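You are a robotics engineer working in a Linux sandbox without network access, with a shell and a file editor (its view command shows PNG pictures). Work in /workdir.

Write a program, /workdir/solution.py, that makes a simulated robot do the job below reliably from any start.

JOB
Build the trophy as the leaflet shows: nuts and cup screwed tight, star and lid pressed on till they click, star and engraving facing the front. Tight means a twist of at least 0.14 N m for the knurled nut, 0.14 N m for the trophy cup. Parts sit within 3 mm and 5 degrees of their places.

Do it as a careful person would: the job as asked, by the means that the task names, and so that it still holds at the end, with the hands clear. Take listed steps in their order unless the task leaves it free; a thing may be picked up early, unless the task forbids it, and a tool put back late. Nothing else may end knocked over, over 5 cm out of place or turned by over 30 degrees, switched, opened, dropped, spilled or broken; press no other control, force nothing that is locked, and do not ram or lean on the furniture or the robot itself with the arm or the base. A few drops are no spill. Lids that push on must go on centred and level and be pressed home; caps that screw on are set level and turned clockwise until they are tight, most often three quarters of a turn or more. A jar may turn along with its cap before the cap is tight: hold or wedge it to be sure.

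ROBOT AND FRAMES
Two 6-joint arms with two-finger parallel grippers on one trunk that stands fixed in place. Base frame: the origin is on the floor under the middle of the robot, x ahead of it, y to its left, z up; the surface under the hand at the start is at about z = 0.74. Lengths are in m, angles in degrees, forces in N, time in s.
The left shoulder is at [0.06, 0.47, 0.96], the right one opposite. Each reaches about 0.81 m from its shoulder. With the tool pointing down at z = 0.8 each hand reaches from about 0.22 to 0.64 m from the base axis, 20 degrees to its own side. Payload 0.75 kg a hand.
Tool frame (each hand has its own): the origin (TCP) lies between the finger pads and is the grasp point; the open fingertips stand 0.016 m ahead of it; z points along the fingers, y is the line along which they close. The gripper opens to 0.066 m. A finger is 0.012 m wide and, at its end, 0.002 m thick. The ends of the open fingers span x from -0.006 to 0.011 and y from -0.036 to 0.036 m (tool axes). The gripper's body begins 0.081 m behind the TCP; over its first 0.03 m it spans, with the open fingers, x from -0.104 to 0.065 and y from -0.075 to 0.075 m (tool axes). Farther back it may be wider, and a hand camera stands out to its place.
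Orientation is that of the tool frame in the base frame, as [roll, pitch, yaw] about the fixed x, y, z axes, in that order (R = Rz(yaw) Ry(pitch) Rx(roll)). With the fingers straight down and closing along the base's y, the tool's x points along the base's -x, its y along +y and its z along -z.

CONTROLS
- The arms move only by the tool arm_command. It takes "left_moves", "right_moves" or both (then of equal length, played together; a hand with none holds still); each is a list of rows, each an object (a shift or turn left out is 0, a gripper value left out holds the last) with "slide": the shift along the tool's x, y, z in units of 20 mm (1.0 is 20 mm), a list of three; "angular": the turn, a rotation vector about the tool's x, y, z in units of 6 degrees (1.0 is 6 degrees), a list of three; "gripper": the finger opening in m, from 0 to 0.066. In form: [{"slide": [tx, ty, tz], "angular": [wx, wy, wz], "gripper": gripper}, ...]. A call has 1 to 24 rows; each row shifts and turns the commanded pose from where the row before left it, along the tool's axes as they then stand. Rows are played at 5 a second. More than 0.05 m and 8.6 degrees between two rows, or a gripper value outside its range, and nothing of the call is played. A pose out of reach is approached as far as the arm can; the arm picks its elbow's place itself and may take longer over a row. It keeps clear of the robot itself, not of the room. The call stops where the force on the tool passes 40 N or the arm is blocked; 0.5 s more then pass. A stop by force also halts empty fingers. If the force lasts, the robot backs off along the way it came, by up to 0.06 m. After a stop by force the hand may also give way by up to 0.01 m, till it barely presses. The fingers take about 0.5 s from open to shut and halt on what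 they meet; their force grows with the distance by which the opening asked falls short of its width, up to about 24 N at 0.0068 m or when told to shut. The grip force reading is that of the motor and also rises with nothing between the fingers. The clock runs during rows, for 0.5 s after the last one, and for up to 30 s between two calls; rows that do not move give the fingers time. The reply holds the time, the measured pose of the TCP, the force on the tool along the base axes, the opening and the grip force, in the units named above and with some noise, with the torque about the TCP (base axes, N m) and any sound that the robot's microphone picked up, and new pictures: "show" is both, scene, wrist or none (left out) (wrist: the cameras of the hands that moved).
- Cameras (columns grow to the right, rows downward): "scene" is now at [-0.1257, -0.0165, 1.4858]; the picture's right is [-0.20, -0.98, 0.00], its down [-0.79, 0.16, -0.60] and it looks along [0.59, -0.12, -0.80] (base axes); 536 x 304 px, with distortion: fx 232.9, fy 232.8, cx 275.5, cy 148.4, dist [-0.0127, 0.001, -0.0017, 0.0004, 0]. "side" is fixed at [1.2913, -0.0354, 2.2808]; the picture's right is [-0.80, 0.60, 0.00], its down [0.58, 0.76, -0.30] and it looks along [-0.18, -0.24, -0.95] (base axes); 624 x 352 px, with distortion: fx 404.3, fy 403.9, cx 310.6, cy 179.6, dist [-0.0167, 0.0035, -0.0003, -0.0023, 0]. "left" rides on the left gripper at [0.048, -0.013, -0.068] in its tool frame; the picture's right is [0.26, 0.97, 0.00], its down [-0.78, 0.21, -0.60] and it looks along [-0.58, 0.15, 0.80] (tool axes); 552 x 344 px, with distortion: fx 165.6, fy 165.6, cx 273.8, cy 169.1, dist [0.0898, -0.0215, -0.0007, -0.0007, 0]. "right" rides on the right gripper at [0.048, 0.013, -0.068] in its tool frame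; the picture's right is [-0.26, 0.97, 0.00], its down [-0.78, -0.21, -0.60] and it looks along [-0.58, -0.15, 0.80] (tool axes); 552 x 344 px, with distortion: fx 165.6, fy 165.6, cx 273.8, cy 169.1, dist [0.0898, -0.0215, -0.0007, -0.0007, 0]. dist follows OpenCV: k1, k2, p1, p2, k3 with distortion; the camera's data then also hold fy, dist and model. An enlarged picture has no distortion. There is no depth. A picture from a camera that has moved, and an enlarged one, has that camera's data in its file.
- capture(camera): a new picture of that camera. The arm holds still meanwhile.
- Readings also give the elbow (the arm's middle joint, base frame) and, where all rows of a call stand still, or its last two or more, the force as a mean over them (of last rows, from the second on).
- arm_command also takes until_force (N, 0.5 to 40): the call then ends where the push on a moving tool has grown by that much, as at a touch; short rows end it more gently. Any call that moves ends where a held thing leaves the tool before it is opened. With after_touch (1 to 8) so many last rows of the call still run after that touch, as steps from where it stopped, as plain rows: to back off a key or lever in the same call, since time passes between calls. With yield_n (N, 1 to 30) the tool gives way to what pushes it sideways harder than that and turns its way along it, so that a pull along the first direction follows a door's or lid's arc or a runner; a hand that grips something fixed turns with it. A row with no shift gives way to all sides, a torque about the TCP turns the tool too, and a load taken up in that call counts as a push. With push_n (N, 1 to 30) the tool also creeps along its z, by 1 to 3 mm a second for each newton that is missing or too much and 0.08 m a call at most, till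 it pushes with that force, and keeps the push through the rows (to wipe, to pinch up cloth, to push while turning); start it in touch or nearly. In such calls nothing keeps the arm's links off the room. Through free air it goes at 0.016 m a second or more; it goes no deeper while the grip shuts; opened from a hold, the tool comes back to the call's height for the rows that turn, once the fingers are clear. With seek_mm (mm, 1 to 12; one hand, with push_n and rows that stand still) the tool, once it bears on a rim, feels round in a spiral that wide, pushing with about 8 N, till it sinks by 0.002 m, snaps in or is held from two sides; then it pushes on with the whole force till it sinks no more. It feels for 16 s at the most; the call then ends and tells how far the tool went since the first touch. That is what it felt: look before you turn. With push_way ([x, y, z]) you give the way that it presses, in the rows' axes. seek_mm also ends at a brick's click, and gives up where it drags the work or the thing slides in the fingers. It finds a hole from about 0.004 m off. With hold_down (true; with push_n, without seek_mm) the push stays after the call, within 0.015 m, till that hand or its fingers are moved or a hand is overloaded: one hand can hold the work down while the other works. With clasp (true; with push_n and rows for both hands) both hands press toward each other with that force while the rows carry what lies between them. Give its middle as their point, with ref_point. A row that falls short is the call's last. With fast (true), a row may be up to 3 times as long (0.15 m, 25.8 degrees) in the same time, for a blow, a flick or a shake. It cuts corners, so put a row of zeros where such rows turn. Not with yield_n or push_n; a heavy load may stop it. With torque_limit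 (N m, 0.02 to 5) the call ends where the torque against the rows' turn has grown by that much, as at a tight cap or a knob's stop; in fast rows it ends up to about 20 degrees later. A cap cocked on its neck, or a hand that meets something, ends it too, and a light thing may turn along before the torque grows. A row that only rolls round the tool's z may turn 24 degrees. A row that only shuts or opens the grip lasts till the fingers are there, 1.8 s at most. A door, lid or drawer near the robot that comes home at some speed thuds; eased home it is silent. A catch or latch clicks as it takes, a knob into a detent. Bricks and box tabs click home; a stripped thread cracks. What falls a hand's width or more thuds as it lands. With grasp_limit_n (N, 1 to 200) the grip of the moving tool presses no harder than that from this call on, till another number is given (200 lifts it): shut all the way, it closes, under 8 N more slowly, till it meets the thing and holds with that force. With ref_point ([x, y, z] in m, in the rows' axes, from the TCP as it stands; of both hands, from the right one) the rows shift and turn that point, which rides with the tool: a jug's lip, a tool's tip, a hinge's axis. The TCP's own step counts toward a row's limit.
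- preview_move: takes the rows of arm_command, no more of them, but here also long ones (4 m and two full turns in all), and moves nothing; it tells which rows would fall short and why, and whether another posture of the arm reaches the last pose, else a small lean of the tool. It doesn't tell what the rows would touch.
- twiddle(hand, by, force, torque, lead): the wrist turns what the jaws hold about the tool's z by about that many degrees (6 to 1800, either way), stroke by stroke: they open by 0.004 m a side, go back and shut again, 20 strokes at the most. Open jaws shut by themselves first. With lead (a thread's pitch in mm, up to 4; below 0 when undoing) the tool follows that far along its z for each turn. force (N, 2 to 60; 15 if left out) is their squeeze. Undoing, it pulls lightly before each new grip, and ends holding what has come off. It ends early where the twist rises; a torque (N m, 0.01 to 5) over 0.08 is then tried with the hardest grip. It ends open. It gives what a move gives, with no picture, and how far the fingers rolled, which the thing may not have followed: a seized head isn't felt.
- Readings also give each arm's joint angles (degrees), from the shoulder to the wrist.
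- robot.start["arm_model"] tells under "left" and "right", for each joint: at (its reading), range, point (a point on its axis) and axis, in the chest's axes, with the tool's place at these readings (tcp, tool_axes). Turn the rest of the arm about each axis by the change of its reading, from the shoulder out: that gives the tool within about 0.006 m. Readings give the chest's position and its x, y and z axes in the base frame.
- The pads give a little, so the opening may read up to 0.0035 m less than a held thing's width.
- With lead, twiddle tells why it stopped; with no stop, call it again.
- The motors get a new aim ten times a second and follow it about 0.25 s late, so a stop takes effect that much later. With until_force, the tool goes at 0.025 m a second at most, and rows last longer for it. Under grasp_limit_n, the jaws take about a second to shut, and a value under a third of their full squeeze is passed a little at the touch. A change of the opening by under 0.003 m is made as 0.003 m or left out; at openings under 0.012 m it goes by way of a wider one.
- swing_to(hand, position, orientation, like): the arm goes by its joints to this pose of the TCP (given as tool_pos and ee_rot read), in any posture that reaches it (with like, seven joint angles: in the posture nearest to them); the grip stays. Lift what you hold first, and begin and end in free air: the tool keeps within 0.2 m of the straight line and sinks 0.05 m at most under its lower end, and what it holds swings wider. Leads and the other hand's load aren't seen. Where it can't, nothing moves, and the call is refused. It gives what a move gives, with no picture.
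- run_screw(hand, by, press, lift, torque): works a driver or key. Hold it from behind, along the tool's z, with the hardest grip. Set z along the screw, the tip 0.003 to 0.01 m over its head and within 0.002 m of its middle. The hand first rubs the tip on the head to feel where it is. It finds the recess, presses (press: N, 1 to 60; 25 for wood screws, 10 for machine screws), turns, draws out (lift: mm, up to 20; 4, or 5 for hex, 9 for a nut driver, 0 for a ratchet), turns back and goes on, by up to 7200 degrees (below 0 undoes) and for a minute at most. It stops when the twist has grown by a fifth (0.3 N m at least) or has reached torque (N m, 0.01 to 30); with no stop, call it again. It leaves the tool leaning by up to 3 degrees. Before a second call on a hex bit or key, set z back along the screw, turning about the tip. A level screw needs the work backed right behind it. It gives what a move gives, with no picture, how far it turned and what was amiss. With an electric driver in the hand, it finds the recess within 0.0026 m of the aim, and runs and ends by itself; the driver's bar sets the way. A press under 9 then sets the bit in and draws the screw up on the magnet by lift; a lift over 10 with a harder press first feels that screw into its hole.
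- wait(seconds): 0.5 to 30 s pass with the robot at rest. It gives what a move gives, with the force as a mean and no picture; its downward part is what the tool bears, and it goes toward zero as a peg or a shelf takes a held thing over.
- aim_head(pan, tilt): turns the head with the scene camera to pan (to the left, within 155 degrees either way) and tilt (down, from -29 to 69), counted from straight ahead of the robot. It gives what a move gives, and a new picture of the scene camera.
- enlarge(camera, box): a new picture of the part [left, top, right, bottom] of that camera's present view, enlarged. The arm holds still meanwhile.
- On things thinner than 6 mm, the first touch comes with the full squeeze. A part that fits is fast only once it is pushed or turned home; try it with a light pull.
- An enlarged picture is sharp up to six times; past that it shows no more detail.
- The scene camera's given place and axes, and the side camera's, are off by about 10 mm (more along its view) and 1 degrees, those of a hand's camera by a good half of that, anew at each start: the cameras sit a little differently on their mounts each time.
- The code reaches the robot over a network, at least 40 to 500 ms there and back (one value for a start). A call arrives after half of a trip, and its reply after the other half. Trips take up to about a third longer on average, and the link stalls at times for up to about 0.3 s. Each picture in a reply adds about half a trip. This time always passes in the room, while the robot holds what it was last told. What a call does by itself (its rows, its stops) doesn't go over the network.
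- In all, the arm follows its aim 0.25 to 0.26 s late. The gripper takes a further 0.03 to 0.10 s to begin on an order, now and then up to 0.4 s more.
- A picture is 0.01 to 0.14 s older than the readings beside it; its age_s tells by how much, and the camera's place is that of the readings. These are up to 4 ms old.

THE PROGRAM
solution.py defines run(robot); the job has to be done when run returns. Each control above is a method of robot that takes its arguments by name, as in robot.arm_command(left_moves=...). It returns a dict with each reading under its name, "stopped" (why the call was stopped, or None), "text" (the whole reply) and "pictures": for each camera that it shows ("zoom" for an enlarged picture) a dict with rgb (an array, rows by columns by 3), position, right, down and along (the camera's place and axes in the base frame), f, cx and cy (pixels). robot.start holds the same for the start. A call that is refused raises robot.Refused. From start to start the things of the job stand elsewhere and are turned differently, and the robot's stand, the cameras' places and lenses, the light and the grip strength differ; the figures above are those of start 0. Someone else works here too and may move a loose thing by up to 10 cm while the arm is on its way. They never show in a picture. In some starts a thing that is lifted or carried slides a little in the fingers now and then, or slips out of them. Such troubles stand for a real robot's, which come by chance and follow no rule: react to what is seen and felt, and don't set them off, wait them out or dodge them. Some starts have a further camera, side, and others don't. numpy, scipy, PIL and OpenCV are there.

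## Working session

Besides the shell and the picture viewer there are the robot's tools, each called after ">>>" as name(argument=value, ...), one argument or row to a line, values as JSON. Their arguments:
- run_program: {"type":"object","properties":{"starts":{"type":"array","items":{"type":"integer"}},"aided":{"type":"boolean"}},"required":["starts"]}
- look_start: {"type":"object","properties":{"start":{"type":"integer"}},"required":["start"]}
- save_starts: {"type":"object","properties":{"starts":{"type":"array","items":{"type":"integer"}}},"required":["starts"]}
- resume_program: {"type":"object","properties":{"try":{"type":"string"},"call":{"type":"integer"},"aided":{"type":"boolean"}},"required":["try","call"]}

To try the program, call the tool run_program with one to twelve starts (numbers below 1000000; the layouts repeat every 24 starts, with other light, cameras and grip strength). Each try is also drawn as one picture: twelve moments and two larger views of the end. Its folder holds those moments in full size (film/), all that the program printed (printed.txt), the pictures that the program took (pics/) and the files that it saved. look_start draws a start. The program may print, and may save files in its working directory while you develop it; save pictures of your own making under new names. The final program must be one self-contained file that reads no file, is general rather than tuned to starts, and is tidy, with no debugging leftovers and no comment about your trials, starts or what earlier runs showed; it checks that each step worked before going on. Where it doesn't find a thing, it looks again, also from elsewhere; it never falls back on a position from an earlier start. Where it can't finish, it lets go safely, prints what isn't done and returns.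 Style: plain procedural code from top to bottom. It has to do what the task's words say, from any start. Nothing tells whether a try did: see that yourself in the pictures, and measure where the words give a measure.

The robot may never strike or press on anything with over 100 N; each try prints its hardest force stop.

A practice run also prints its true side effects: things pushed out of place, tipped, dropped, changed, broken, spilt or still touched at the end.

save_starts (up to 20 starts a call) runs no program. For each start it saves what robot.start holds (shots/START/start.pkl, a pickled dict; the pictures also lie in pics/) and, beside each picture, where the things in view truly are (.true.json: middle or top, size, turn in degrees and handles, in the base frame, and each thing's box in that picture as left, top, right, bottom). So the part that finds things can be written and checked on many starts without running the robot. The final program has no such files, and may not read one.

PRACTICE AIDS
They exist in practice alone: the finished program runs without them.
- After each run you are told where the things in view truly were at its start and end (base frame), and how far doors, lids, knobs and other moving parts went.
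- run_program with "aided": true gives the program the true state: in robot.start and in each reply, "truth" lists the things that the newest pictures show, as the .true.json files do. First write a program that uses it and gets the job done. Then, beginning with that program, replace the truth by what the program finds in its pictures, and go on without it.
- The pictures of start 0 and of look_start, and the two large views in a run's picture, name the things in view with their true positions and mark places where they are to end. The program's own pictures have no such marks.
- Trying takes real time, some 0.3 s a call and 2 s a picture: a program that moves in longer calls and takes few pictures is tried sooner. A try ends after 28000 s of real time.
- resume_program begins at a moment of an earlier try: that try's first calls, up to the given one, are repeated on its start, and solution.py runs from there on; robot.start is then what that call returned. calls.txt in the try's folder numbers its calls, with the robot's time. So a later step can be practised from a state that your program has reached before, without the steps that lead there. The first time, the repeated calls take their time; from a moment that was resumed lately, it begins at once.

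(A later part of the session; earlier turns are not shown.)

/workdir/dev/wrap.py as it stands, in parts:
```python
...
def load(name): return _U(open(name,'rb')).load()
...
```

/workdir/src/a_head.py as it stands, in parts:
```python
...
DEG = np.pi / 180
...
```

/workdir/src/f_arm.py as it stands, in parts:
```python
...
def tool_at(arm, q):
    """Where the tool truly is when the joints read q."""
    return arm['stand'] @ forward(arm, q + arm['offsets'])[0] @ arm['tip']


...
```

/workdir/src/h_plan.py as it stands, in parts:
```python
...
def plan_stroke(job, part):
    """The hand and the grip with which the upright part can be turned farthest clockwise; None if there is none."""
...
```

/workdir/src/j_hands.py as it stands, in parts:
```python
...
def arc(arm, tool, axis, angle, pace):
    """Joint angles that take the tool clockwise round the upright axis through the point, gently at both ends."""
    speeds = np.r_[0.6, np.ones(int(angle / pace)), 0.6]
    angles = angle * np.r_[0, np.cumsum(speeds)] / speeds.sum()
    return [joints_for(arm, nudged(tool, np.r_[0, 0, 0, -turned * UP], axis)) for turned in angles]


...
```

```bash
cd /workdir; cat dev/wrap.py dev/ws.py dev/full.py; cat dev/sum.sh dev/lg.sh; ls runs/036_start57 | head -50; dev/sum.sh 036_start57 | cut -c1-200
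```

```text
# ---- dev wrapper (not part of the final program)
import pickle, time, os, sys, traceback
np.set_printoptions(precision=2, suppress=True, linewidth=200)
DEV={'n':0,'t0':time.time(),'clock':0,'k':0,'job':None,'log':[],'truth':None,'draw':True}
def d6(A,B):
    d=difference(A,B); return np.r_[d[:3]*1000,d[3:]/DEG].round(1)
LOG=open('log.txt','a')
def say(*a): print('%4d %5.0f %5.0f'%(DEV['n'],DEV['clock'],time.time()-DEV['t0']),*a,flush=True,file=LOG)
class Spy:
    def __init__(s,robot): s.robot=robot; s.start=robot.start; s.Refused=robot.Refused
    def __getattr__(s,name):
        f=getattr(s.robot,name)
        def call(**kw):
            r=f(**kw); DEV['n']+=1; DEV['clock']=r.get('clock',DEV['clock'])
            if r.get('truth'): DEV['truth']=r['truth']
            DEV['log'].append((DEV['n'],name,kw,{k:v for k,v in r.items() if k not in('pictures','truth')}))
            extra=[l for l in r['text'].split('\n') if l.strip() and not l.startswith(('left_','right_','clock','chest','head pan','left joints allow','right joints allow','stops so far'))]
            if extra and name not in('enlarge','capture','aim_head'): say('TEXT',' | '.join(extra)[:400])
            if r.get('stopped'): say('STOPPED',r['stopped'])
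            for k in r:
                if 'sound' in k or 'heard' in k: say('SOUND',k,r[k])
            return r
        return call
def strip(job): return {k:v for k,v in job.items() if k!='robot'}
class _P(pickle.Pickler):
    def persistent_id(s,o):
        for k,v in SOLIDS.items():
            if o is v: return k
class _U(pickle.Unpickler):
    def persistent_load(s,k): return SOLIDS[k]
def dump(obj,name):
    with open(name,'wb') as f: _P(f).dump(obj)
def load(name): return _U(open(name,'rb')).load()
def save(job,tag,extra=None):
    dump((strip(job),extra,DEV['n']),'state_%04d_%s.pkl'%(DEV['n'],tag.replace(' ','_')))
def resume(robot,path):
    job,extra,DEV['n']=load(path); job['robot']=Spy(robot); return job,extra
def overlay(views,items,tag):
    ims=[]
    for v in views:
        im=v['rgb'].copy()
        for rows_of,col in items:
            rows,T=rows_of(v)
            for u in (project(v,apply(T,rows[:,:3])) if len(rows) else []): cv2.circle(im,tuple(int(x) for x in u.clip(-999,9999)*16),9,col,-1,cv2.LINE_AA,4)
        cv2.putText(im,'%d %s'%(DEV['n'],tag),(4,14),0,.45,(255,255,255),3,cv2.LINE_AA); cv2.putText(im,'%d %s'%(DEV['n'],tag),(4,14),0,.45,(0,0,0),1,cv2.LINE_AA); ims.append(im)
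    for im in ims:
        DEV['k']+=1; cv2.imwrite('o_%04d_%03d.jpg'%(DEV['n'],DEV['k']),im[:,:,::-1],[1,88])
def light(views): return [{k:(cv2.imencode('.png',x)[1] if k=='rgb' else x) for k,x in v.items() if k not in('colour','red','lines','screens')} for v in views]
_register=register
def register(views,bodies,steady,cov,pivot,tries):
    t=time.time(); f=_register(views,bodies,steady,cov,pivot,tries)
    say('   reg sh%.2f n%d su%.0f'%(f['share'],f['count'],f['surprise']),'corr',d6(f['correction']@pose(pivot),pose(pivot)),'sd',(np.sqrt(np.diag(f['covariance']))[:3]*1000).round(2),'tries',tries,'t%.1f'%(time.time()-t))
    DEV['reg']=(bodies,steady)
    if not DEV.get('infit') or f['share']<.45: overlay([corrected(v,f['correction']) for v in views],[(lambda v:(landmarks(v,bodies,steady),np.eye(4)),(0,255,255))],'reg %.2f'%f['share'])
    return f
_fit_solid=fit_solid
def fit_solid(views,solid,T,cov,others=(),tries=0,guess=None):
    t=time.time(); f=_fit_solid(views,solid,T,cov,others,tries,guess)
    if sys._getframe(1).f_code.co_name!='best_guess':
        name=[k for k,v in SOLIDS.items() if v is solid][0]; who=sys._getframe(1).f_code.co_name; M=pose(solid['middle'])
        say('   fit',who,name,'sh%.2f n%d su%.0f'%(f['share'],f['count'],f['surprise']),'moved',d6(f['T']@M,T@M),'at',(f['T'][:3,3]*1000).round(1),'tilt %.1f'%(tilt_of(f['T'])/DEG),'t%.1f'%(time.time()-t))
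        items=[(lambda v:(visible_edges(v,solid,f['T'],others),f['T']),(0,255,0))]
        if 'reg' in DEV: items.insert(0,(lambda v:(landmarks(v,DEV['reg'][0]+[(solid,f['T'])]*(who=='measure_held'),DEV['reg'][1]),np.eye(4)),(0,255,255)))
        if not tries or f['share']<.5: overlay(views,items,'%s %s %.2f'%(who,name,f['share']))
    return f
_look=look
def look(job,arm,framings,steady=None):
    DEV['infit']=steady is None; views=_look(job,arm,framings,steady); DEV['infit']=False
    dump((strip(job),arm['hand'],light(views),DEV['truth']),'look_%04d.pkl'%DEV['n']); return views
def traced(name,show=lambda a,r:''):
    f=globals()[name]
    def g(*a,**k):
        n=DEV['n']; t=time.time(); r=f(*a,**k); say(' ',name,'calls',DEV['n']-n,'t%.0f'%(time.time()-t),show(a,r)); return r
    globals()[name]=g
def describe(arm,tool):
    z=tool[:3,2]; q=joints_for(arm,tool)/DEG
    return 'az%d ln%d%s'%(np.degrees(np.arctan2(z[1],z[0])),np.degrees(np.arccos(-z[2])),' UP' if tool[2,0]>0.05 else '')+' q'+str(q.round().astype(int).tolist()).replace(' ','')
traced('settle',lambda a,r:'%s left %s'%(r,d6(tool_now(a[1])@pose(a[3]),a[2]@pose(a[3]))))
traced('glide',lambda a,r:'left %s'%d6(tool_now(a[1]),a[2]))
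traced('travel',lambda a,r:'%s %s left %s drift %s'%(a[1]['hand'],r,d6(tool_now(a[1]),tool_at(a[1],a[2])),(a[1]['drift']*1000).round(1)))
traced('bear_down',lambda a,r:'F%d at %s w %s'%(a[3],(-miss_at(a[1],a[2],a[1]['held']['spot'])*np.r_[1e3,1e3,1e3,1/DEG,1/DEG,1/DEG]).round(1),a[1]['wrench']))
traced('enter',lambda a,r:'%s at %s'%(r,(-miss_at(a[1],a[2],a[1]['held']['spot'])*np.r_[1e3,1e3,1e3,1/DEG,1/DEG,1/DEG]).round(1)))
traced('steer',lambda a,r:'at %s w %s'%((-miss_at(a[1],a[2],a[3])*np.r_[1e3,1e3,1e3,1/DEG,1/DEG,1/DEG]).round(1),a[1]['wrench']))
_twist=twist
def twist(job,arm,axis,angle,*a,**o):
    t0=tool_now(arm); r=_twist(job,arm,axis,angle,*a,**o); P=pose(apply(inverse(t0),np.r_[axis[:2],t0[2,3]]))
    say('  twist',r,'%.0f'%(angle/DEG),'moved',d6(tool_now(arm)@P,t0@P),'width %.1f'%(arm['width']*1000),'w',arm['wrench']); return r
traced('lower',lambda a,r:'at %s'%((-miss_at(a[1],a[2],a[1]['held']['spot'])*np.r_[1e3,1e3,1e3,1/DEG,1/DEG,1/DEG]).round(1)))
traced('set_grip',lambda a,r:'%.1f -> %.1f'%(a[2]*1000,r*1000))
traced('measure_mount',lambda a,r:'%s %s'%(r,d6(a[1]['mount'],a[1]['given_mount'])))
traced('survey',lambda a,r:' '.join(p['name'] for p in a[0]['parts'] if p['state']=='lost'))
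traced('plan_move',lambda a,m:'NONE' if m is None else '== %s %s %.1f h%d %s -> %s %s'%(m['part']['name'],m['arm']['hand'],m['cost'],apply(m['grip'],PAD)[2]*1000,describe(m['arm'],m['part']['T']@m['grip']),describe(m['arm'],m['rest']@m['turn']@m['grip']),'' if m['goal'] else 'RELAY %s t%d rough%d'%((m['rest'][:2,3]*1000).round(),tilt_of(m['rest'])/DEG,m['rough'])))
def yaw_of(T): return np.degrees(np.arctan2(T[1,0],T[0,0]))
def true_of(name):
    return [(t['centre'],t['yaw'],t['tilt']) for t in (DEV['truth'] or []) if name.split()[-1] in t['name'] and name.split()[0] in t['name']]
traced('base_from_head',lambda a,r:'NONE' if r is None else 'base %s yaw %.1f (known %s %.1f) TRUE %s'%((r[:2,3]*1000).round(1),yaw_of(r),(a[0]['base']['T'][:2,3]*1000).round(1),yaw_of(a[0]['base']['T']),true_of('base')))
traced('quick_stroke',lambda a,r:'%s %s'%(r,d6(tool_now(a[1]['arm']),a[2]@a[1]['grip'])))
traced('firm_stroke',lambda a,r:'%s %s'%(r,d6(tool_now(a[1]['arm']),a[2]@a[1]['grip'])))
traced('height_on_place',lambda a,r:'%s %s at %s TRUE %s'%(a[3]['name'],r if r is None else round(r*1000,2),d6(a[3]['T'],goal_pose(a[2])),true_of(a[3]['name'])))
traced('plan_stroke',lambda a,s:'NONE' if s is None else '== stroke %s %s %.0f cost %.1f'%(s['arm']['hand'],describe(s['arm'],a[1]['T']@s['grip']),s['angle']/DEG,s['cost']))
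for _n in ('approach','take_hold','pick','press','set_down','screw','carry_out','build','prepare','has_room'): traced(_n,lambda a,r:'-> %s'%r)
for _n in ('search','put_back','finish','set_aside','drag_base','get_unstuck','haul'): traced(_n)
traced('plan_aside',lambda a,m:'NONE' if m is None else '== ASIDE %s %s %.1f %s -> %s %s'%(m['part']['name'],m['arm']['hand'],m['cost'],describe(m['arm'],m['part']['T']@m['grip']),describe(m['arm'],m['rest']@m['turn']@m['grip']),(m['rest'][:2,3]*1000).round()))
traced('plan_clearing',lambda a,r:'%s %s'%(a[1]['name'],r and ([p['name'] for p in r[0]],r[1]*1000)))
traced('judge',lambda a,r:'%s felt %s done %s'%(a[1]['name'],a[2],a[1]['done']))
traced('thread_on',lambda a,r:'-> %s'%(r is not None))
def guarded(body):
    def run(robot):
        try: body(robot)
        except Exception: traceback.print_exc(file=sys.stdout); traceback.print_exc(file=LOG)
        finally: pickle.dump(DEV['log'],open('calls.pkl','wb')); say('end')
    return run
NOSCREW=False
_run=run
_build=build
def build(job,name):
    say('==== STEP',name); save(job,'before_'+name); r=_build(job,name); print(name,r,'%.0f'%DEV['clock'],end='; '); return r
_carry_out=carry_out
def carry_out(job,move):
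    r=_carry_out(job,move)
    if not r: print('[fail %s @%d]'%(move['part']['name'],DEV['n']),end=' ')
    return r
if NOSCREW:
    def screw(job,goal):
        part=goal['move']['part']; s=plan_stroke(job,part); goal['offset']=shifted(goal['offset'],6.3*MM*UP); return True
@guarded
def run(robot): _run(Spy(robot))
#!/bin/bash
# sum.sh run : one line per move, with what went amiss
awk '
/plan_move|plan_aside/ {sub(/.*(==|t[0-9]+ NONE)/,""); gsub(/ q\[[^]]*\]/,""); printf "\n%s |",$0; next}
/ enter calls/ {printf " enter%s%s",$6,($8=="True"?"":"-FAIL"); next}
/ judge calls/ {printf " j(%s,%s)",substr($(NF-2),1,1),substr($NF,1,1); next}
/SOUND/ {printf " %s@%s",$NF,$1; next}
/STOPPED/ && !/torque grew/ {printf " STOP@%s",$1; next}
/ (approach|take_hold|pick|set_down|carry_out|thread_on|screw|has_room) calls.*False/ {printf " %s-FALSE@%s",$4,$1; next}
/ travel calls.* False/ {printf " travel-FALSE@%s",$1; next}
/ (search|put_back|get_unstuck|drag_base|survey) calls/ {printf " %s@%s",$4,$1; next}
/ firm_stroke/ {printf "%s",($8=="True"?" T":" f"); next}
/ reg sh/ {split($5,a,"sh"); if (a[2]<0.43) printf " reg%s@%s",a[2],$1; next}
/Traceback|Error/ {print}
' /workdir/runs/$1/log.txt; echo
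#!/bin/bash
# lg.sh run from to [pattern to drop]
awk -v a=$2 -v b=$3 '$1>=a && $1<=b' /workdir/runs/$1/log.txt | grep -v "TEXT stops so far" | grep -vE "${4:-XXXX}" | sed -E 's/ +/ /g; s/calls 0 t0 //; s/-0\. /0 /g; s/([0-9])\. /\1 /g; s/\[ /[/g' | cut -c1-${W:-170}
calls.pkl
calls.txt
film
film.png
log.txt
look_0019.pkl
look_0020.pkl
look_0023.pkl
look_0026.pkl
look_0034.pkl
look_0035.pkl
look_0038.pkl
look_0041.pkl
look_0045.pkl
look_0047.pkl
look_0049.pkl
look_0055.pkl
look_0061.pkl
look_0064.pkl
look_0077.pkl
look_0081.pkl
look_0090.pkl
look_0100.pkl
look_0112.pkl
look_0115.pkl
look_0124.pkl
look_0134.pkl
look_0146.pkl
look_0153.pkl
look_0161.pkl
look_0165.pkl
look_0173.pkl
look_0187.pkl
look_0192.pkl
look_0201.pkl
look_0218.pkl
look_0220.pkl
look_0231.pkl
look_0243.pkl
look_0246.pkl
look_0254.pkl
look_0263.pkl
look_0265.pkl
look_0275.pkl
look_0283.pkl
look_0285.pkl
look_0293.pkl
look_0302.pkl
look_0305.pkl
look_0313.pkl
 survey@11
 star left 10.9 h8 az0 ln49 UP -> az59 ln32 UP RELAY [-220.  411.] t100 rough0 |
 star left 4.9 h10 az83 ln47 -> az-17 ln56 UP  | has_room-FALSE@77 thread_on-FALSE@77 put_back@90 survey@98 carry_out-FALSE@98
 star left 6.4 h10 az84 ln47 -> az-17 ln56 UP  | has_room-FALSE@112 thread_on-FALSE@112 put_back@124 survey@132 carry_out-FALSE@132
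 star left 7.8 h10 az80 ln54 -> az-17 ln48 UP  | enter5 snap@156 j(F,T)
 foot right 4.0 h7 az68 ln40 -> az45 ln40  | enter6 j(T,T)
 foot left 3.8 h7 az-64 ln32 -> az-44 ln32  | enter6 j(T,T)
 tall column left 3.4 h55 az-54 ln44 -> az-39 ln44  | enter5 j(T,T)
 tall column left 2.4 h35 az-105 ln27 -> az-39 ln27  | enter3 j(T,T)
 plate left 3.8 h23 az-92 ln23 -> az-89 ln24  | enter3 j(T,T)
 deck left 2.6 h37 az-39 ln36 -> az-39 ln36  | enter2 j(T,T)
 nut right 3.5 h9 az79 ln39 -> az70 ln40  | enter23 j(F,F) T T survey@421 search@421
 nut left 3.3 h9 az-99 ln27 -> az-21 ln27  | enter4 j(F,F) T f f f T T
 riser right 3.9 h7 az-34 ln44 -> az48 ln43  | enter4 j(T,T)
 short column right 2.9 h18 az65 ln47 -> az38 ln47  | enter5 j(T,T)
 collar right 2.9 h7 az-27 ln48 -> az43 ln47  | enter6 j(T,T)
 cup right 4.0 h53 az4 ln55 -> az68 ln55  | enter7 j(F,F) f f f f f f f f T T
 lid right 4.0 h28 az42 ln55 -> az43 ln56  | enter5 snap@744 j(F,T)
```

```bash
cd /workdir; W=190 dev/lg.sh 036_start57 596 730 "TEXT|   reg|   fit|glide|steer|settle"
```

```text
 597 1198 3016 base_from_head calls 1 t2 base [-143.1 -0.5] yaw -1.3 (known [-143.9 -1.2] -1.4) TRUE []
 600 1201 3021 has_room -> True
 607 1209 3036 enter calls 7 t15 True at [1.8 -1 6.3 -0.4 0.4 0 ]
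 607 1209 3036 thread_on calls 15 t37 -> True
 608 1210 3039 bear_down calls 1 t4 F3 at [1.7 -1.1 6.3 -0.4 0.4 0.2] w [0.8 -1.9 6.6 -0.12 -0.26 -0.12]
 609 1211 3043 bear_down calls 1 t4 F4 at [1.9 -0.6 6.2 0 0.4 0.4] w [14.5 7.8 15.2 -0.35 0.16 0.2 ]
 610 1213 3052 twist True 50 moved [0.3 0.8 0.7 0.3 -0.3 -49.3] width 52.5 w [-13.3 -18.6 0.8 0.24 -0.15 0.27]
 612 1216 3060 set_grip calls 1 t4 66.0 -> 65.5
 614 1218 3063 height_on_place cup 6.32 at [0.7 -1.3 6.3 0 0 0 ] TRUE []
 614 1218 3063 judge calls 1 t1 cup felt False done False
 614 1218 3063 carry_out calls 29 t79 -> True
 615 1218 3064 base_from_head calls 1 t1 base [-143.2 -0.5] yaw -1.3 (known [-143.9 -1.2] -1.4) TRUE []
 615 1218 3065 plan_stroke calls 0 t1 == stroke left az-1 ln48 q[-50,48,39,38,63,-61] 70 cost 6.8
 617 1226 3071 travel calls 2 t6 right True left [1.6 -0.6 2.8 -0.2 -0.5 0.2] drift [-0.4 -0.6 0.9]
 619 1232 3076 travel calls 2 t6 left True left [0.6 -1.3 0.9 -0.3 0 0 ] drift [-0.8 -0.2 0.8]
 620 1232 3077 height_on_place cup 6.39 at [1.5 -0.3 6.4 0 0 0 ] TRUE []
 627 1246 3099 quick_stroke calls 1 t13 None [-1.6 0.3 -2.6 0.6 0.5 -0.2]
 628 1251 3111 quick_stroke calls 1 t11 None [0.2 0.7 -1.6 0.1 0.2 0.1]
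 629 1256 3124 quick_stroke calls 1 t13 None [0.9 -0.1 -0.2 0.2 0 -0.1]
 630 1260 3138 quick_stroke calls 1 t14 None [0.5 -0.6 -0.2 0 0 0.2]
 631 1265 3150 quick_stroke calls 1 t12 None [-0.2 -0.3 -1 -0.1 0.1 -0.3]
 632 1270 3163 quick_stroke calls 1 t13 None [-0.1 -0.9 0.8 0.1 0 0.1]
 633 1270 3164 base_from_head calls 1 t1 base [-143.1 -0.4] yaw -1.3 (known [-143.9 -1.2] -1.4) TRUE []
 634 1270 3165 height_on_place cup 4.87 at [1.8 -0.3 4.9 0 0 0 ] TRUE []
 635 1275 3179 quick_stroke calls 1 t14 None [0.4 0.7 0.2 0.1 -0.1 0 ]
 636 1279 3193 quick_stroke calls 1 t14 None [-0.4 0 -0.2 -0.1 -0.3 0.1]
 637 1284 3208 quick_stroke calls 1 t15 None [0.5 -0.1 0.6 -0.2 0.3 0.3]
 638 1288 3220 quick_stroke calls 1 t13 None [0.7 0.5 -1.1 0 0.1 -0.5]
 639 1293 3234 quick_stroke calls 1 t13 None [-0.5 -0.7 0.4 0.1 0 0.1]
 640 1298 3246 quick_stroke calls 1 t13 None [0.5 0.5 0.5 0.1 0 0.1]
 641 1298 3247 base_from_head calls 1 t1 base [-143 -0.4] yaw -1.3 (known [-143.9 -1.2] -1.4) TRUE []
 642 1298 3248 height_on_place cup 3.98 at [2.3 -0.6 4 0 0 0 ] TRUE []
 643 1304 3261 quick_stroke calls 1 t12 None [0.4 -0.1 -0.2 -0.1 -0.2 0 ]
 644 1308 3277 quick_stroke calls 1 t16 None [0.2 0 -0.1 0.1 0.1 0.2]
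 645 1313 3291 quick_stroke calls 1 t14 None [-0.6 -1 -0.6 0 0.1 -0.3]
 646 1318 3308 quick_stroke calls 1 t17 None [0.5 0.2 0.1 0 -0.2 0.3]
 647 1322 3322 quick_stroke calls 1 t14 None [-0.8 0 -0.5 0.1 0.2 -0.2]
 648 1327 3339 quick_stroke calls 1 t17 None [0 0.1 0.9 -0.1 -0.2 0.3]
 649 1327 3340 base_from_head calls 1 t1 base [-143.1 -0.4] yaw -1.3 (known [-143.9 -1.2] -1.4) TRUE []
 650 1327 3341 height_on_place cup 3.14 at [0.6 -0.4 3.1 0 0 -0.1] TRUE []
 651 1332 3355 quick_stroke calls 1 t14 None [-0.6 -1.1 -0.3 0 0.1 -0.1]
 652 1337 3369 quick_stroke calls 1 t14 None [0.6 0.2 -0.2 0.1 0 0.2]
 653 1342 3382 quick_stroke calls 1 t12 None [0.5 0.6 0 -0.1 0.1 -0.3]
 654 1347 3397 quick_stroke calls 1 t15 None [-0.4 0.3 0.1 0 -0.1 -0.2]
 655 1351 3412 quick_stroke calls 1 t15 None [-0.6 -0.3 0 -0.1 0.2 0 ]
 656 1356 3428 quick_stroke calls 1 t16 None [1.1 0.2 -0.3 -0.1 -0.4 0 ]
 657 1356 3429 base_from_head calls 1 t1 base [-138.1 1.9] yaw -4.4 (known [-143.9 -1.2] -1.4) TRUE []
 658 1356 3430 height_on_place cup 1.71 at [1 -1 1.7 0 0 -0.1] TRUE []
 659 1361 3445 quick_stroke calls 1 t15 None [-0.1 -0.3 0.6 0.2 0.2 0.4]
 660 1366 3460 quick_stroke calls 1 t15 None [-0.3 0 -0.5 -0.2 0.1 0 ]
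 662 1366 3462 base_from_head calls 2 t2 base [-128.5 6.3] yaw -12.0 (known [-138.1 1.9] -4.4) TRUE []
 663 1366 3463 height_on_place cup 1.41 at [0.8 -1.1 1.4 0 0 0 ] TRUE []
 664 1372 3479 quick_stroke calls 1 t16 None [-0.4 0 0 0.1 0 -0.1]
 666 1372 3481 base_from_head calls 2 t2 base [-122.6 8.3] yaw -16.2 (known [-128.5 6.3] -12.0) TRUE []
 667 1372 3482 height_on_place cup 1.31 at [0.7 -1.1 1.3 0 0 0 ] TRUE []
 668 1378 3499 quick_stroke calls 1 t17 None [0.3 0.1 -0.5 0.1 0 -0.2]
 669 1378 3500 base_from_head calls 1 t1 base [-122.6 8.3] yaw -16.1 (known [-122.6 8.3] -16.2) TRUE []
 670 1378 3501 height_on_place cup 0.97 at [0.5 -1.2 1 0 0 0 ] TRUE []
 671 1379 3505 set_grip calls 1 t4 49.5 -> 52.9
 672 1383 3528 twist True 70 moved [-6.5 0.1 2.1 0.3 -1.5 -70.1] width 52.9 w [-8.8 -0.7 2.7 -0.09 -0.67 0.32]
 673 1386 3536 firm_stroke calls 3 t35 False [-0.6 -0.4 0.4 -0.2 -0.1 0.1]
 674 1386 3537 height_on_place cup 0.67 at [0.5 -1.4 0.7 0 0 0 ] TRUE []
 675 1387 3541 set_grip calls 1 t3 49.5 -> 52.7
 676 1390 3563 twist True 70 moved [-6.1 0.3 2.2 0.1 -1.3 -70 ] width 52.4 w [-12 3 1 -0.05 -0.55 0.28]
 677 1393 3571 firm_stroke calls 3 t34 False [0.1 0 0.2 0 -0.1 0 ]
 678 1393 3572 height_on_place cup 0.52 at [0.4 -1.3 0.5 0 0 0.1] TRUE []
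 679 1394 3576 set_grip calls 1 t4 49.5 -> 52.5
 680 1398 3601 twist True 70 moved [-6.2 0.1 2 0.1 -1.3 -70 ] width 51.8 w [-11.3 2.7 1.6 -0.14 -0.52 0.35]
 681 1400 3608 firm_stroke calls 3 t36 False [0.3 -0.1 -0.1 0.1 0.1 -0.1]
 682 1400 3609 height_on_place cup 0.31 at [0.3 -1.3 0.3 0 0 0.1] TRUE []
 683 1402 3615 set_grip calls 1 t5 49.5 -> 52.2
 684 1406 3638 twist True 70 moved [-6.8 -0.2 2.6 0.2 -1.4 -70.1] width 51.8 w [-5.8 -1.3 3.7 -0.15 -0.65 0.33]
 685 1408 3646 firm_stroke calls 3 t37 False [0.1 0.5 0.6 -0.1 -0.2 0.1]
 686 1408 3647 height_on_place cup 0.36 at [0.8 -1.3 0.4 0 0 0.1] TRUE []
 687 1410 3653 set_grip calls 1 t6 49.5 -> 52.0
 688 1413 3678 twist True 70 moved [-5.4 0.2 2 0.1 -1.3 -70.3] width 51.7 w [-8.6 0.7 1.5 -0.05 -0.59 0.33]
 689 1415 3685 firm_stroke calls 3 t38 False [-0.5 0.1 -0.9 0.2 0.2 -0.1]
 690 1415 3686 height_on_place cup 0.1 at [0.4 -1.1 0.1 0 0 0.1] TRUE []
 691 1416 3693 set_grip calls 1 t7 49.5 -> 52.4
 692 1420 3713 twist True 70 moved [-7.1 0.2 -6 0.1 0.1 -70 ] width 52.2 w [-6.5 -0.6 0.8 -0.08 -0.38 0.28]
 693 1422 3720 firm_stroke calls 3 t33 False [-0.3 0.6 0 0 -0.1 0.2]
 694 1422 3721 height_on_place cup -0.16 at [0.4 -1 -0.2 0 0 0.1] TRUE []
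 695 1424 3724 set_grip calls 1 t3 49.5 -> 52.6
 696 1427 3742 twist True 70 moved [-4.2 1.1 1.5 -0.1 -1.2 -70.1] width 51.6 w [-7 0.3 2.3 -0.18 -0.53 0.38]
 697 1430 3749 firm_stroke calls 3 t28 False [0.7 -0.1 0.1 0 -0.1 -0.2]
 698 1430 3750 height_on_place cup -0.34 at [0.4 -1.2 -0.3 0 0 0.1] TRUE []
 699 1431 3753 set_grip calls 1 t4 49.5 -> 52.4
 700 1436 3771 twist True 70 moved [-7.7 -1.5 1.9 -0.1 -1.2 -70.2] width 51.8 w [-5.7 -1.1 2.4 -0.15 -0.68 0.68]
 701 1439 3776 firm_stroke calls 3 t26 False [0.1 0.1 -0.1 -0.2 0 0.3]
 702 1439 3777 height_on_place cup -0.5 at [-3.2 -2.5 -0.5 0 0 0.1] TRUE []
 705 1442 3781 set_grip calls 1 t2 49.5 -> 52.9
 706 1443 3786 STOPPED stopped in row 3 (left hand): the torque grew by the amount asked; the commanded pose is now the measured one
 707 1444 3789 twist False 70 moved [-0.3 -0.2 -0.1 0 0.2 -10.7] width 51.7 w [7.5 -7.5 -0.1 0.11 -0.07 0.06]
 708 1446 3794 twist True 7 moved [-0.1 0.1 0 -0.6 0.6 -6 ] width 51.6 w [18.8 -18.9 4.1 0.39 0.14 0.53]
 709 1448 3796 firm_stroke calls 7 t20 True [-1.7 0.6 1.2 0 0.4 -0.4]
 710 1448 3797 height_on_place cup -0.58 at [-3.2 -2.4 -0.6 0 0 0.1] TRUE []
 713 1451 3802 set_grip calls 1 t2 49.5 -> 53.2
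 714 1452 3806 STOPPED stopped in row 2 (left hand): the torque grew by the amount asked; the commanded pose is now the measured one
 715 1453 3809 twist False 70 moved [-0.7 0.1 0.5 0.4 -0.3 -1.2] width 53.0 w [-0.6 0.7 0.2 0.09 -0.22 0.15]
 716 1454 3814 twist True 7 moved [0.6 -0.5 -0.7 -0.1 -0.2 -6.6] width 52.5 w [18.8 -19.7 3.2 0.42 0.15 0.32]
 717 1456 3818 firm_stroke calls 7 t20 True [-0.8 -0.1 0.7 0.2 0 -0.1]
 718 1456 3819 height_on_place cup -0.41 at [-3.4 -2.8 -0.4 0 0 0.1] TRUE []
 719 1459 3821 screw calls 104 t757 -> True
 719 1459 3821 finish calls 105 t758 
 719 1459 3821 build calls 134 t838 -> True
 719 1459 3821 ==== STEP lid
 719 1459 3822 plan_move calls 0 t1 == lid right 4.0 h28 az42 ln55 q[11,54,75,93,26,-109] -> az43 ln56 q[43,49,36,2,40,-1] 
 721 1466 3829 travel calls 2 t7 left True left [1.1 0.5 2.5 0.2 0 0.1] drift [-0.8 0.1 1.5]
 723 1473 3836 travel calls 2 t7 right True left [-1.3 -0.3 -0.6 0 0.4 0.1] drift [-0.5 -0.5 0.7]
 724 1473 3837 has_room -> True
 724 1473 3837 approach calls 5 t15 -> True
 727 1478 3844 set_grip calls 1 t2 0.0 -> 14.4
 727 1478 3844 take_hold calls 3 t7 -> True
 728 1480 3847 pick calls 9 t25 -> True
 729 1480 3848 base_from_head calls 1 t1 base [-125.5 7.3] yaw -18.5 (known [-122.6 8.3] -16.2) TRUE []
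```

```bash
cd /workdir; for d in runs/02[6-9]* runs/03*; do echo $d $(stat -c '%y' $d/log.txt | cut -c12-19) $(tail -1 $d/log.txt); done
```

```text
runs/026_start9
runs/027_start9
runs/028_start14
runs/028_start15
runs/028_start16
runs/028_start17
runs/028_start18
runs/028_start19
runs/028_start2
runs/029_start9 13:53:51 627 1231 1153 end
runs/030_start9 14:08:54 510 980 615 end
runs/031_start1 15:44:35 1279 1629 3128 end
runs/031_start19 15:37:19 680 1353 2688 end
runs/032_start1 17:06:49 1434 2111 4067 end
runs/032_start11 16:54:30 776 1605 3325 end
runs/033_start24 18:15:16 651 1374 3059 end
runs/033_start36 18:13:42 657 1367 2966 end
runs/034_start36 18:21:49 59 147 148 end
runs/035_start29 18:32:24 2 2 2 end
runs/035_start33 18:32:25 2 2 2 end
runs/036_start53 19:25:34 640 1254 3127 end
runs/036_start57 19:38:38 751 1510 3906 endstat: cannot statx 'runs/026_start9/log.txt': No such file or directory
tail: cannot open 'runs/026_start9/log.txt' for reading: No such file or directory
stat: cannot statx 'runs/027_start9/log.txt': No such file or directory
tail: cannot open 'runs/027_start9/log.txt' for reading: No such file or directory
stat: cannot statx 'runs/028_start14/log.txt': No such file or directory
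tail: cannot open 'runs/028_start14/log.txt' for reading: No such file or directory
stat: cannot statx 'runs/028_start15/log.txt': No such file or directory
tail: cannot open 'runs/028_start15/log.txt' for reading: No such file or directory
stat: cannot statx 'runs/028_start16/log.txt': No such file or directory
tail: cannot open 'runs/028_start16/log.txt' for reading: No such file or directory
stat: cannot statx 'runs/028_start17/log.txt': No such file or directory
tail: cannot open 'runs/028_start17/log.txt' for reading: No such file or directory
stat: cannot statx 'runs/028_start18/log.txt': No such file or directory
tail: cannot open 'runs/028_start18/log.txt' for reading: No such file or directory
stat: cannot statx 'runs/028_start19/log.txt': No such file or directory
tail: cannot open 'runs/028_start19/log.txt' for reading: No such file or directory
stat: cannot statx 'runs/028_start2/log.txt': No such file or directory
tail: cannot open 'runs/028_start2/log.txt' for reading: No such file or directory
```

```bash
cd /workdir; cat > dev/t_x.py <<'EOF'
import pickle,sys,numpy as np
L=pickle.load(open('runs/036_start57/calls.pkl','rb'))
for n,name,kw,r in L:
    if 625<=n<=672 and name=='arm_command':
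        print(n,len(kw['left_moves']),np.round(r['left_joint angles'],1),r['text'].split('\n')[0][:100] if 'reach' in r['text'] else '', r.get('heard'))
print([r['text'] for n,name,kw,r in L if n==672][0])
EOF
./py dev/t_x.py
```

```text
625 7 [ 50.   48.1   0.   38.5 -37.5  63.   60.6]  None
626 2 [ 50.1  48.1   0.   38.5 -38.1  63.1  60.8]  None
627 18 [ 50.   47.8   0.   38.9 -37.4  63.2  60.2]  None
628 18 [ 49.9  48.    0.   38.7 -37.5  63.   60.8]  None
629 18 [ 49.9  48.2   0.   37.9 -37.5  63.2  60.3]  None
630 18 [ 50.   48.4   0.   37.7 -37.6  63.4  60.7]  None
631 18 [ 49.9  47.7   0.   39.1 -37.5  62.5  60.6]  None
632 18 [ 50.1  48.3   0.   37.7 -37.7  63.6  60.6]  None
635 18 [ 49.9  47.9   0.   38.8 -37.9  62.8  60.9]  None
636 18 [ 50.   47.6   0.   39.6 -38.2  62.2  61.6]  None
637 18 [ 49.9  48.4   0.   37.6 -37.3  63.4  60.6]  None
638 18 [ 49.8  47.6   0.   39.5 -37.5  62.1  60.7]  None
639 18 [ 50.1  48.2   0.   38.1 -37.8  63.3  60.9]  None
640 18 [ 49.9  48.2   0.   38.2 -37.7  63.1  60.7]  None
643 18 [ 49.9  48.    0.   38.9 -37.9  62.4  61.2]  None
644 18 [ 50.   48.5   0.   37.9 -37.7  63.3  60.8]  None
645 18 [ 50.   48.2   0.   38.6 -37.6  62.6  60.8]  None
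646 18 [ 50.   48.2   0.   38.6 -38.1  62.8  61.4]  None
647 18 [ 49.9  47.9   0.   39.1 -37.6  62.6  60.8]  None
648 18 [ 50.   48.2   0.   38.4 -38.   63.   61.3]  None
651 18 [ 50.1  47.5   0.   39.9 -37.8  62.2  61.3]  None
652 18 [ 50.   47.9   0.   39.3 -38.   62.5  61.4]  None
653 18 [ 49.9  47.3   0.   40.4 -37.7  61.8  61.2]  None
654 18 [ 50.   47.1   0.   40.6 -38.1  61.7  61.6]  None
655 18 [ 50.1  47.6   0.   39.6 -37.7  62.5  61.3]  None
656 18 [ 50.   47.3   0.   40.5 -38.5  61.6  62. ]  None
659 18 [ 49.   46.8   0.   41.4 -36.3  59.5  58.3]  None
660 18 [ 48.8  46.1   0.   42.9 -36.4  58.3  58.8]  None
664 18 [ 46.4  43.2   0.   48.3 -31.9  50.5  50.4]  None
668 18 [ 44.8  42.4   0.   49.7 -28.   47.   44.4]  None
671 1 [ 44.9  42.6   0.   49.3 -28.2  47.4  44.8]  None
672 12 [ 27.8  60.5   0.   15.1  41.5  75.7 -54.6]  None
clock: 1383.1
left_tool_pos: [0.5879, 0.046, 1.0026]
left_ee_rot: [-177.3, 50.1, 98.8]
left_ft_force: [-8.8, -0.7, 2.7]
left_ft_torque: [-0.09, -0.67, 0.32]
left_grip_width: 0.0529
left_finger_force: 19.1
left_joint angles: [27.8, 60.5, 0.0, 15.1, 41.5, 75.7, -54.6]
left_elbow: [0.3172, 0.334, 1.0559]
right_tool_pos: [0.2773, -0.5195, 1.0532]
right_ee_rot: [179.9, 0.4, -179.9]
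right_ft_force: [-0.1, 0.1, -0.2]
right_ft_torque: [0.03, -0.01, 0.02]
right_grip_width: 0.0655
right_finger_force: 0.0
right_joint angles: [-13.0, -26.0, 0.0, 116.5, 0.2, 89.2, -13.1]
right_elbow: [-0.016, -0.4529, 1.2561]
left joints allow a turn about the tool's z of: [120.0, -230.0]
chest position: [0.0001, -0.0002, 0.96]
chest axes: [[1.0, 0.0, -0.0001], [0.0, 1.0, 0.0002], [0.0001, -0.0002, 1.0]]
head pan, tilt: [0.0, 48.1]
```

```bash
cd /workdir; cat dev/looks.py; cat > dev/t_x.py <<'EOF'
import sys; sys.path.insert(0,'/workdir/dev')
from looks import *
job,hand,views,truth=load('runs/036_start57/look_0620.pkl')
arm=[a for a in job['arms'] if a['hand']=='left'][0]
cup=[p for p in job['parts'] if p['name']=='cup'][0]
q=np.array([-50,48.1,38.5,37.5,63,-60.6])*DEG
tool=tool_at(arm,q)
print(tool, cup['T'])
for q in arc(arm,tool,cup['T'][:3,3],70*DEG,9*DEG): print((q/DEG).round(1))
s=plan_stroke(job,cup)
print(s['arm']['hand'],s['cost'],s['angle']/DEG)
for q in arc(s['arm'],cup['T']@s['grip'],cup['T'][:3,3],s['angle'],9*DEG): print((q/DEG).round(1))
print(job['base']['T'][:3,3], arm['stand'][:3,3])
EOF
./py dev/t_x.py
```

```text
from dv import *
import pickle
class _U(pickle.Unpickler):
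    def persistent_load(s,k): return SOLIDS[k]
def load(name): return _U(open(name,'rb')).load()
def load_look(f):
    job,hand,views,truth=load(f); arm=[a for a in job['arms'] if a['hand']==hand][0]; out=[]
    for v in views:
        rgb=cv2.imdecode(v['rgb'],1); R=v['T'][:3,:3]
        w=make_view({'rgb':rgb,'f':v['f'],'cx':v['centre'][0],'cy':v['centre'][1],'right':R[:,0],'down':R[:,1],'along':R[:,2],'position':v['T'][:3,3]})
        w['screens']=fingers_at(v['T']@inverse(arm['mount']),arm['width']); w['sure']=v['sure']; out.append(w)
    return job,arm,out,truth
[[-0.67  0.03  0.74 -0.14]
 [ 0.02  1.   -0.02 -0.  ]
 [-0.74  0.   -0.67  0.25]
 [ 0.    0.    0.    1.  ]] [[ 1.    0.02 -0.   -0.13]
 [-0.02  1.    0.   -0.  ]
 [-0.    0.    1.    0.19]
 [ 0.    0.    0.    1.  ]]
[-50.   48.1  38.5  37.5  63.  -60.6]
[-49.   44.5  45.3  35.7  56.8 -57.3]
[-47.1  40.2  53.1  30.9  48.  -49. ]
[-44.9  37.4  58.1  23.4  41.  -37.2]
[-42.6  35.7  60.9  12.4  36.2 -21.6]
[-40.   35.2  61.9  -1.3  34.5  -3.1]
[-37.5  35.7  60.9 -15.   36.2  15.4]
[-35.1  37.3  58.1 -26.   41.   31. ]
[-33.   40.1  53.1 -33.5  48.1  42.8]
[-31.8  42.5  48.9 -36.6  53.2  48.1]
left 6.3208900579102245 70.0
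[-50.9  45.6  45.1  43.6  58.5 -66.7]
[-49.8  42.2  51.2  42.1  52.2 -63.7]
[-47.8  38.1  58.7  37.9  42.7 -56. ]
[-45.4  35.3  63.6  30.1  34.8 -44. ]
[-42.8  33.6  66.5  16.9  29.  -26.3]
[-40.1  33.1  67.4  -1.2  26.8  -3.4]
[-37.3  33.6  66.5 -19.4  29.   19.5]
[-34.7  35.2  63.8 -32.6  34.7  37.2]
[-32.4  37.9  58.9 -40.5  42.7  49.2]
[-31.1  40.2  54.9 -43.3  48.2  54.3]
[-0.14 -0.   -0.  ] [-0.71 -0.03 -0.75]
```

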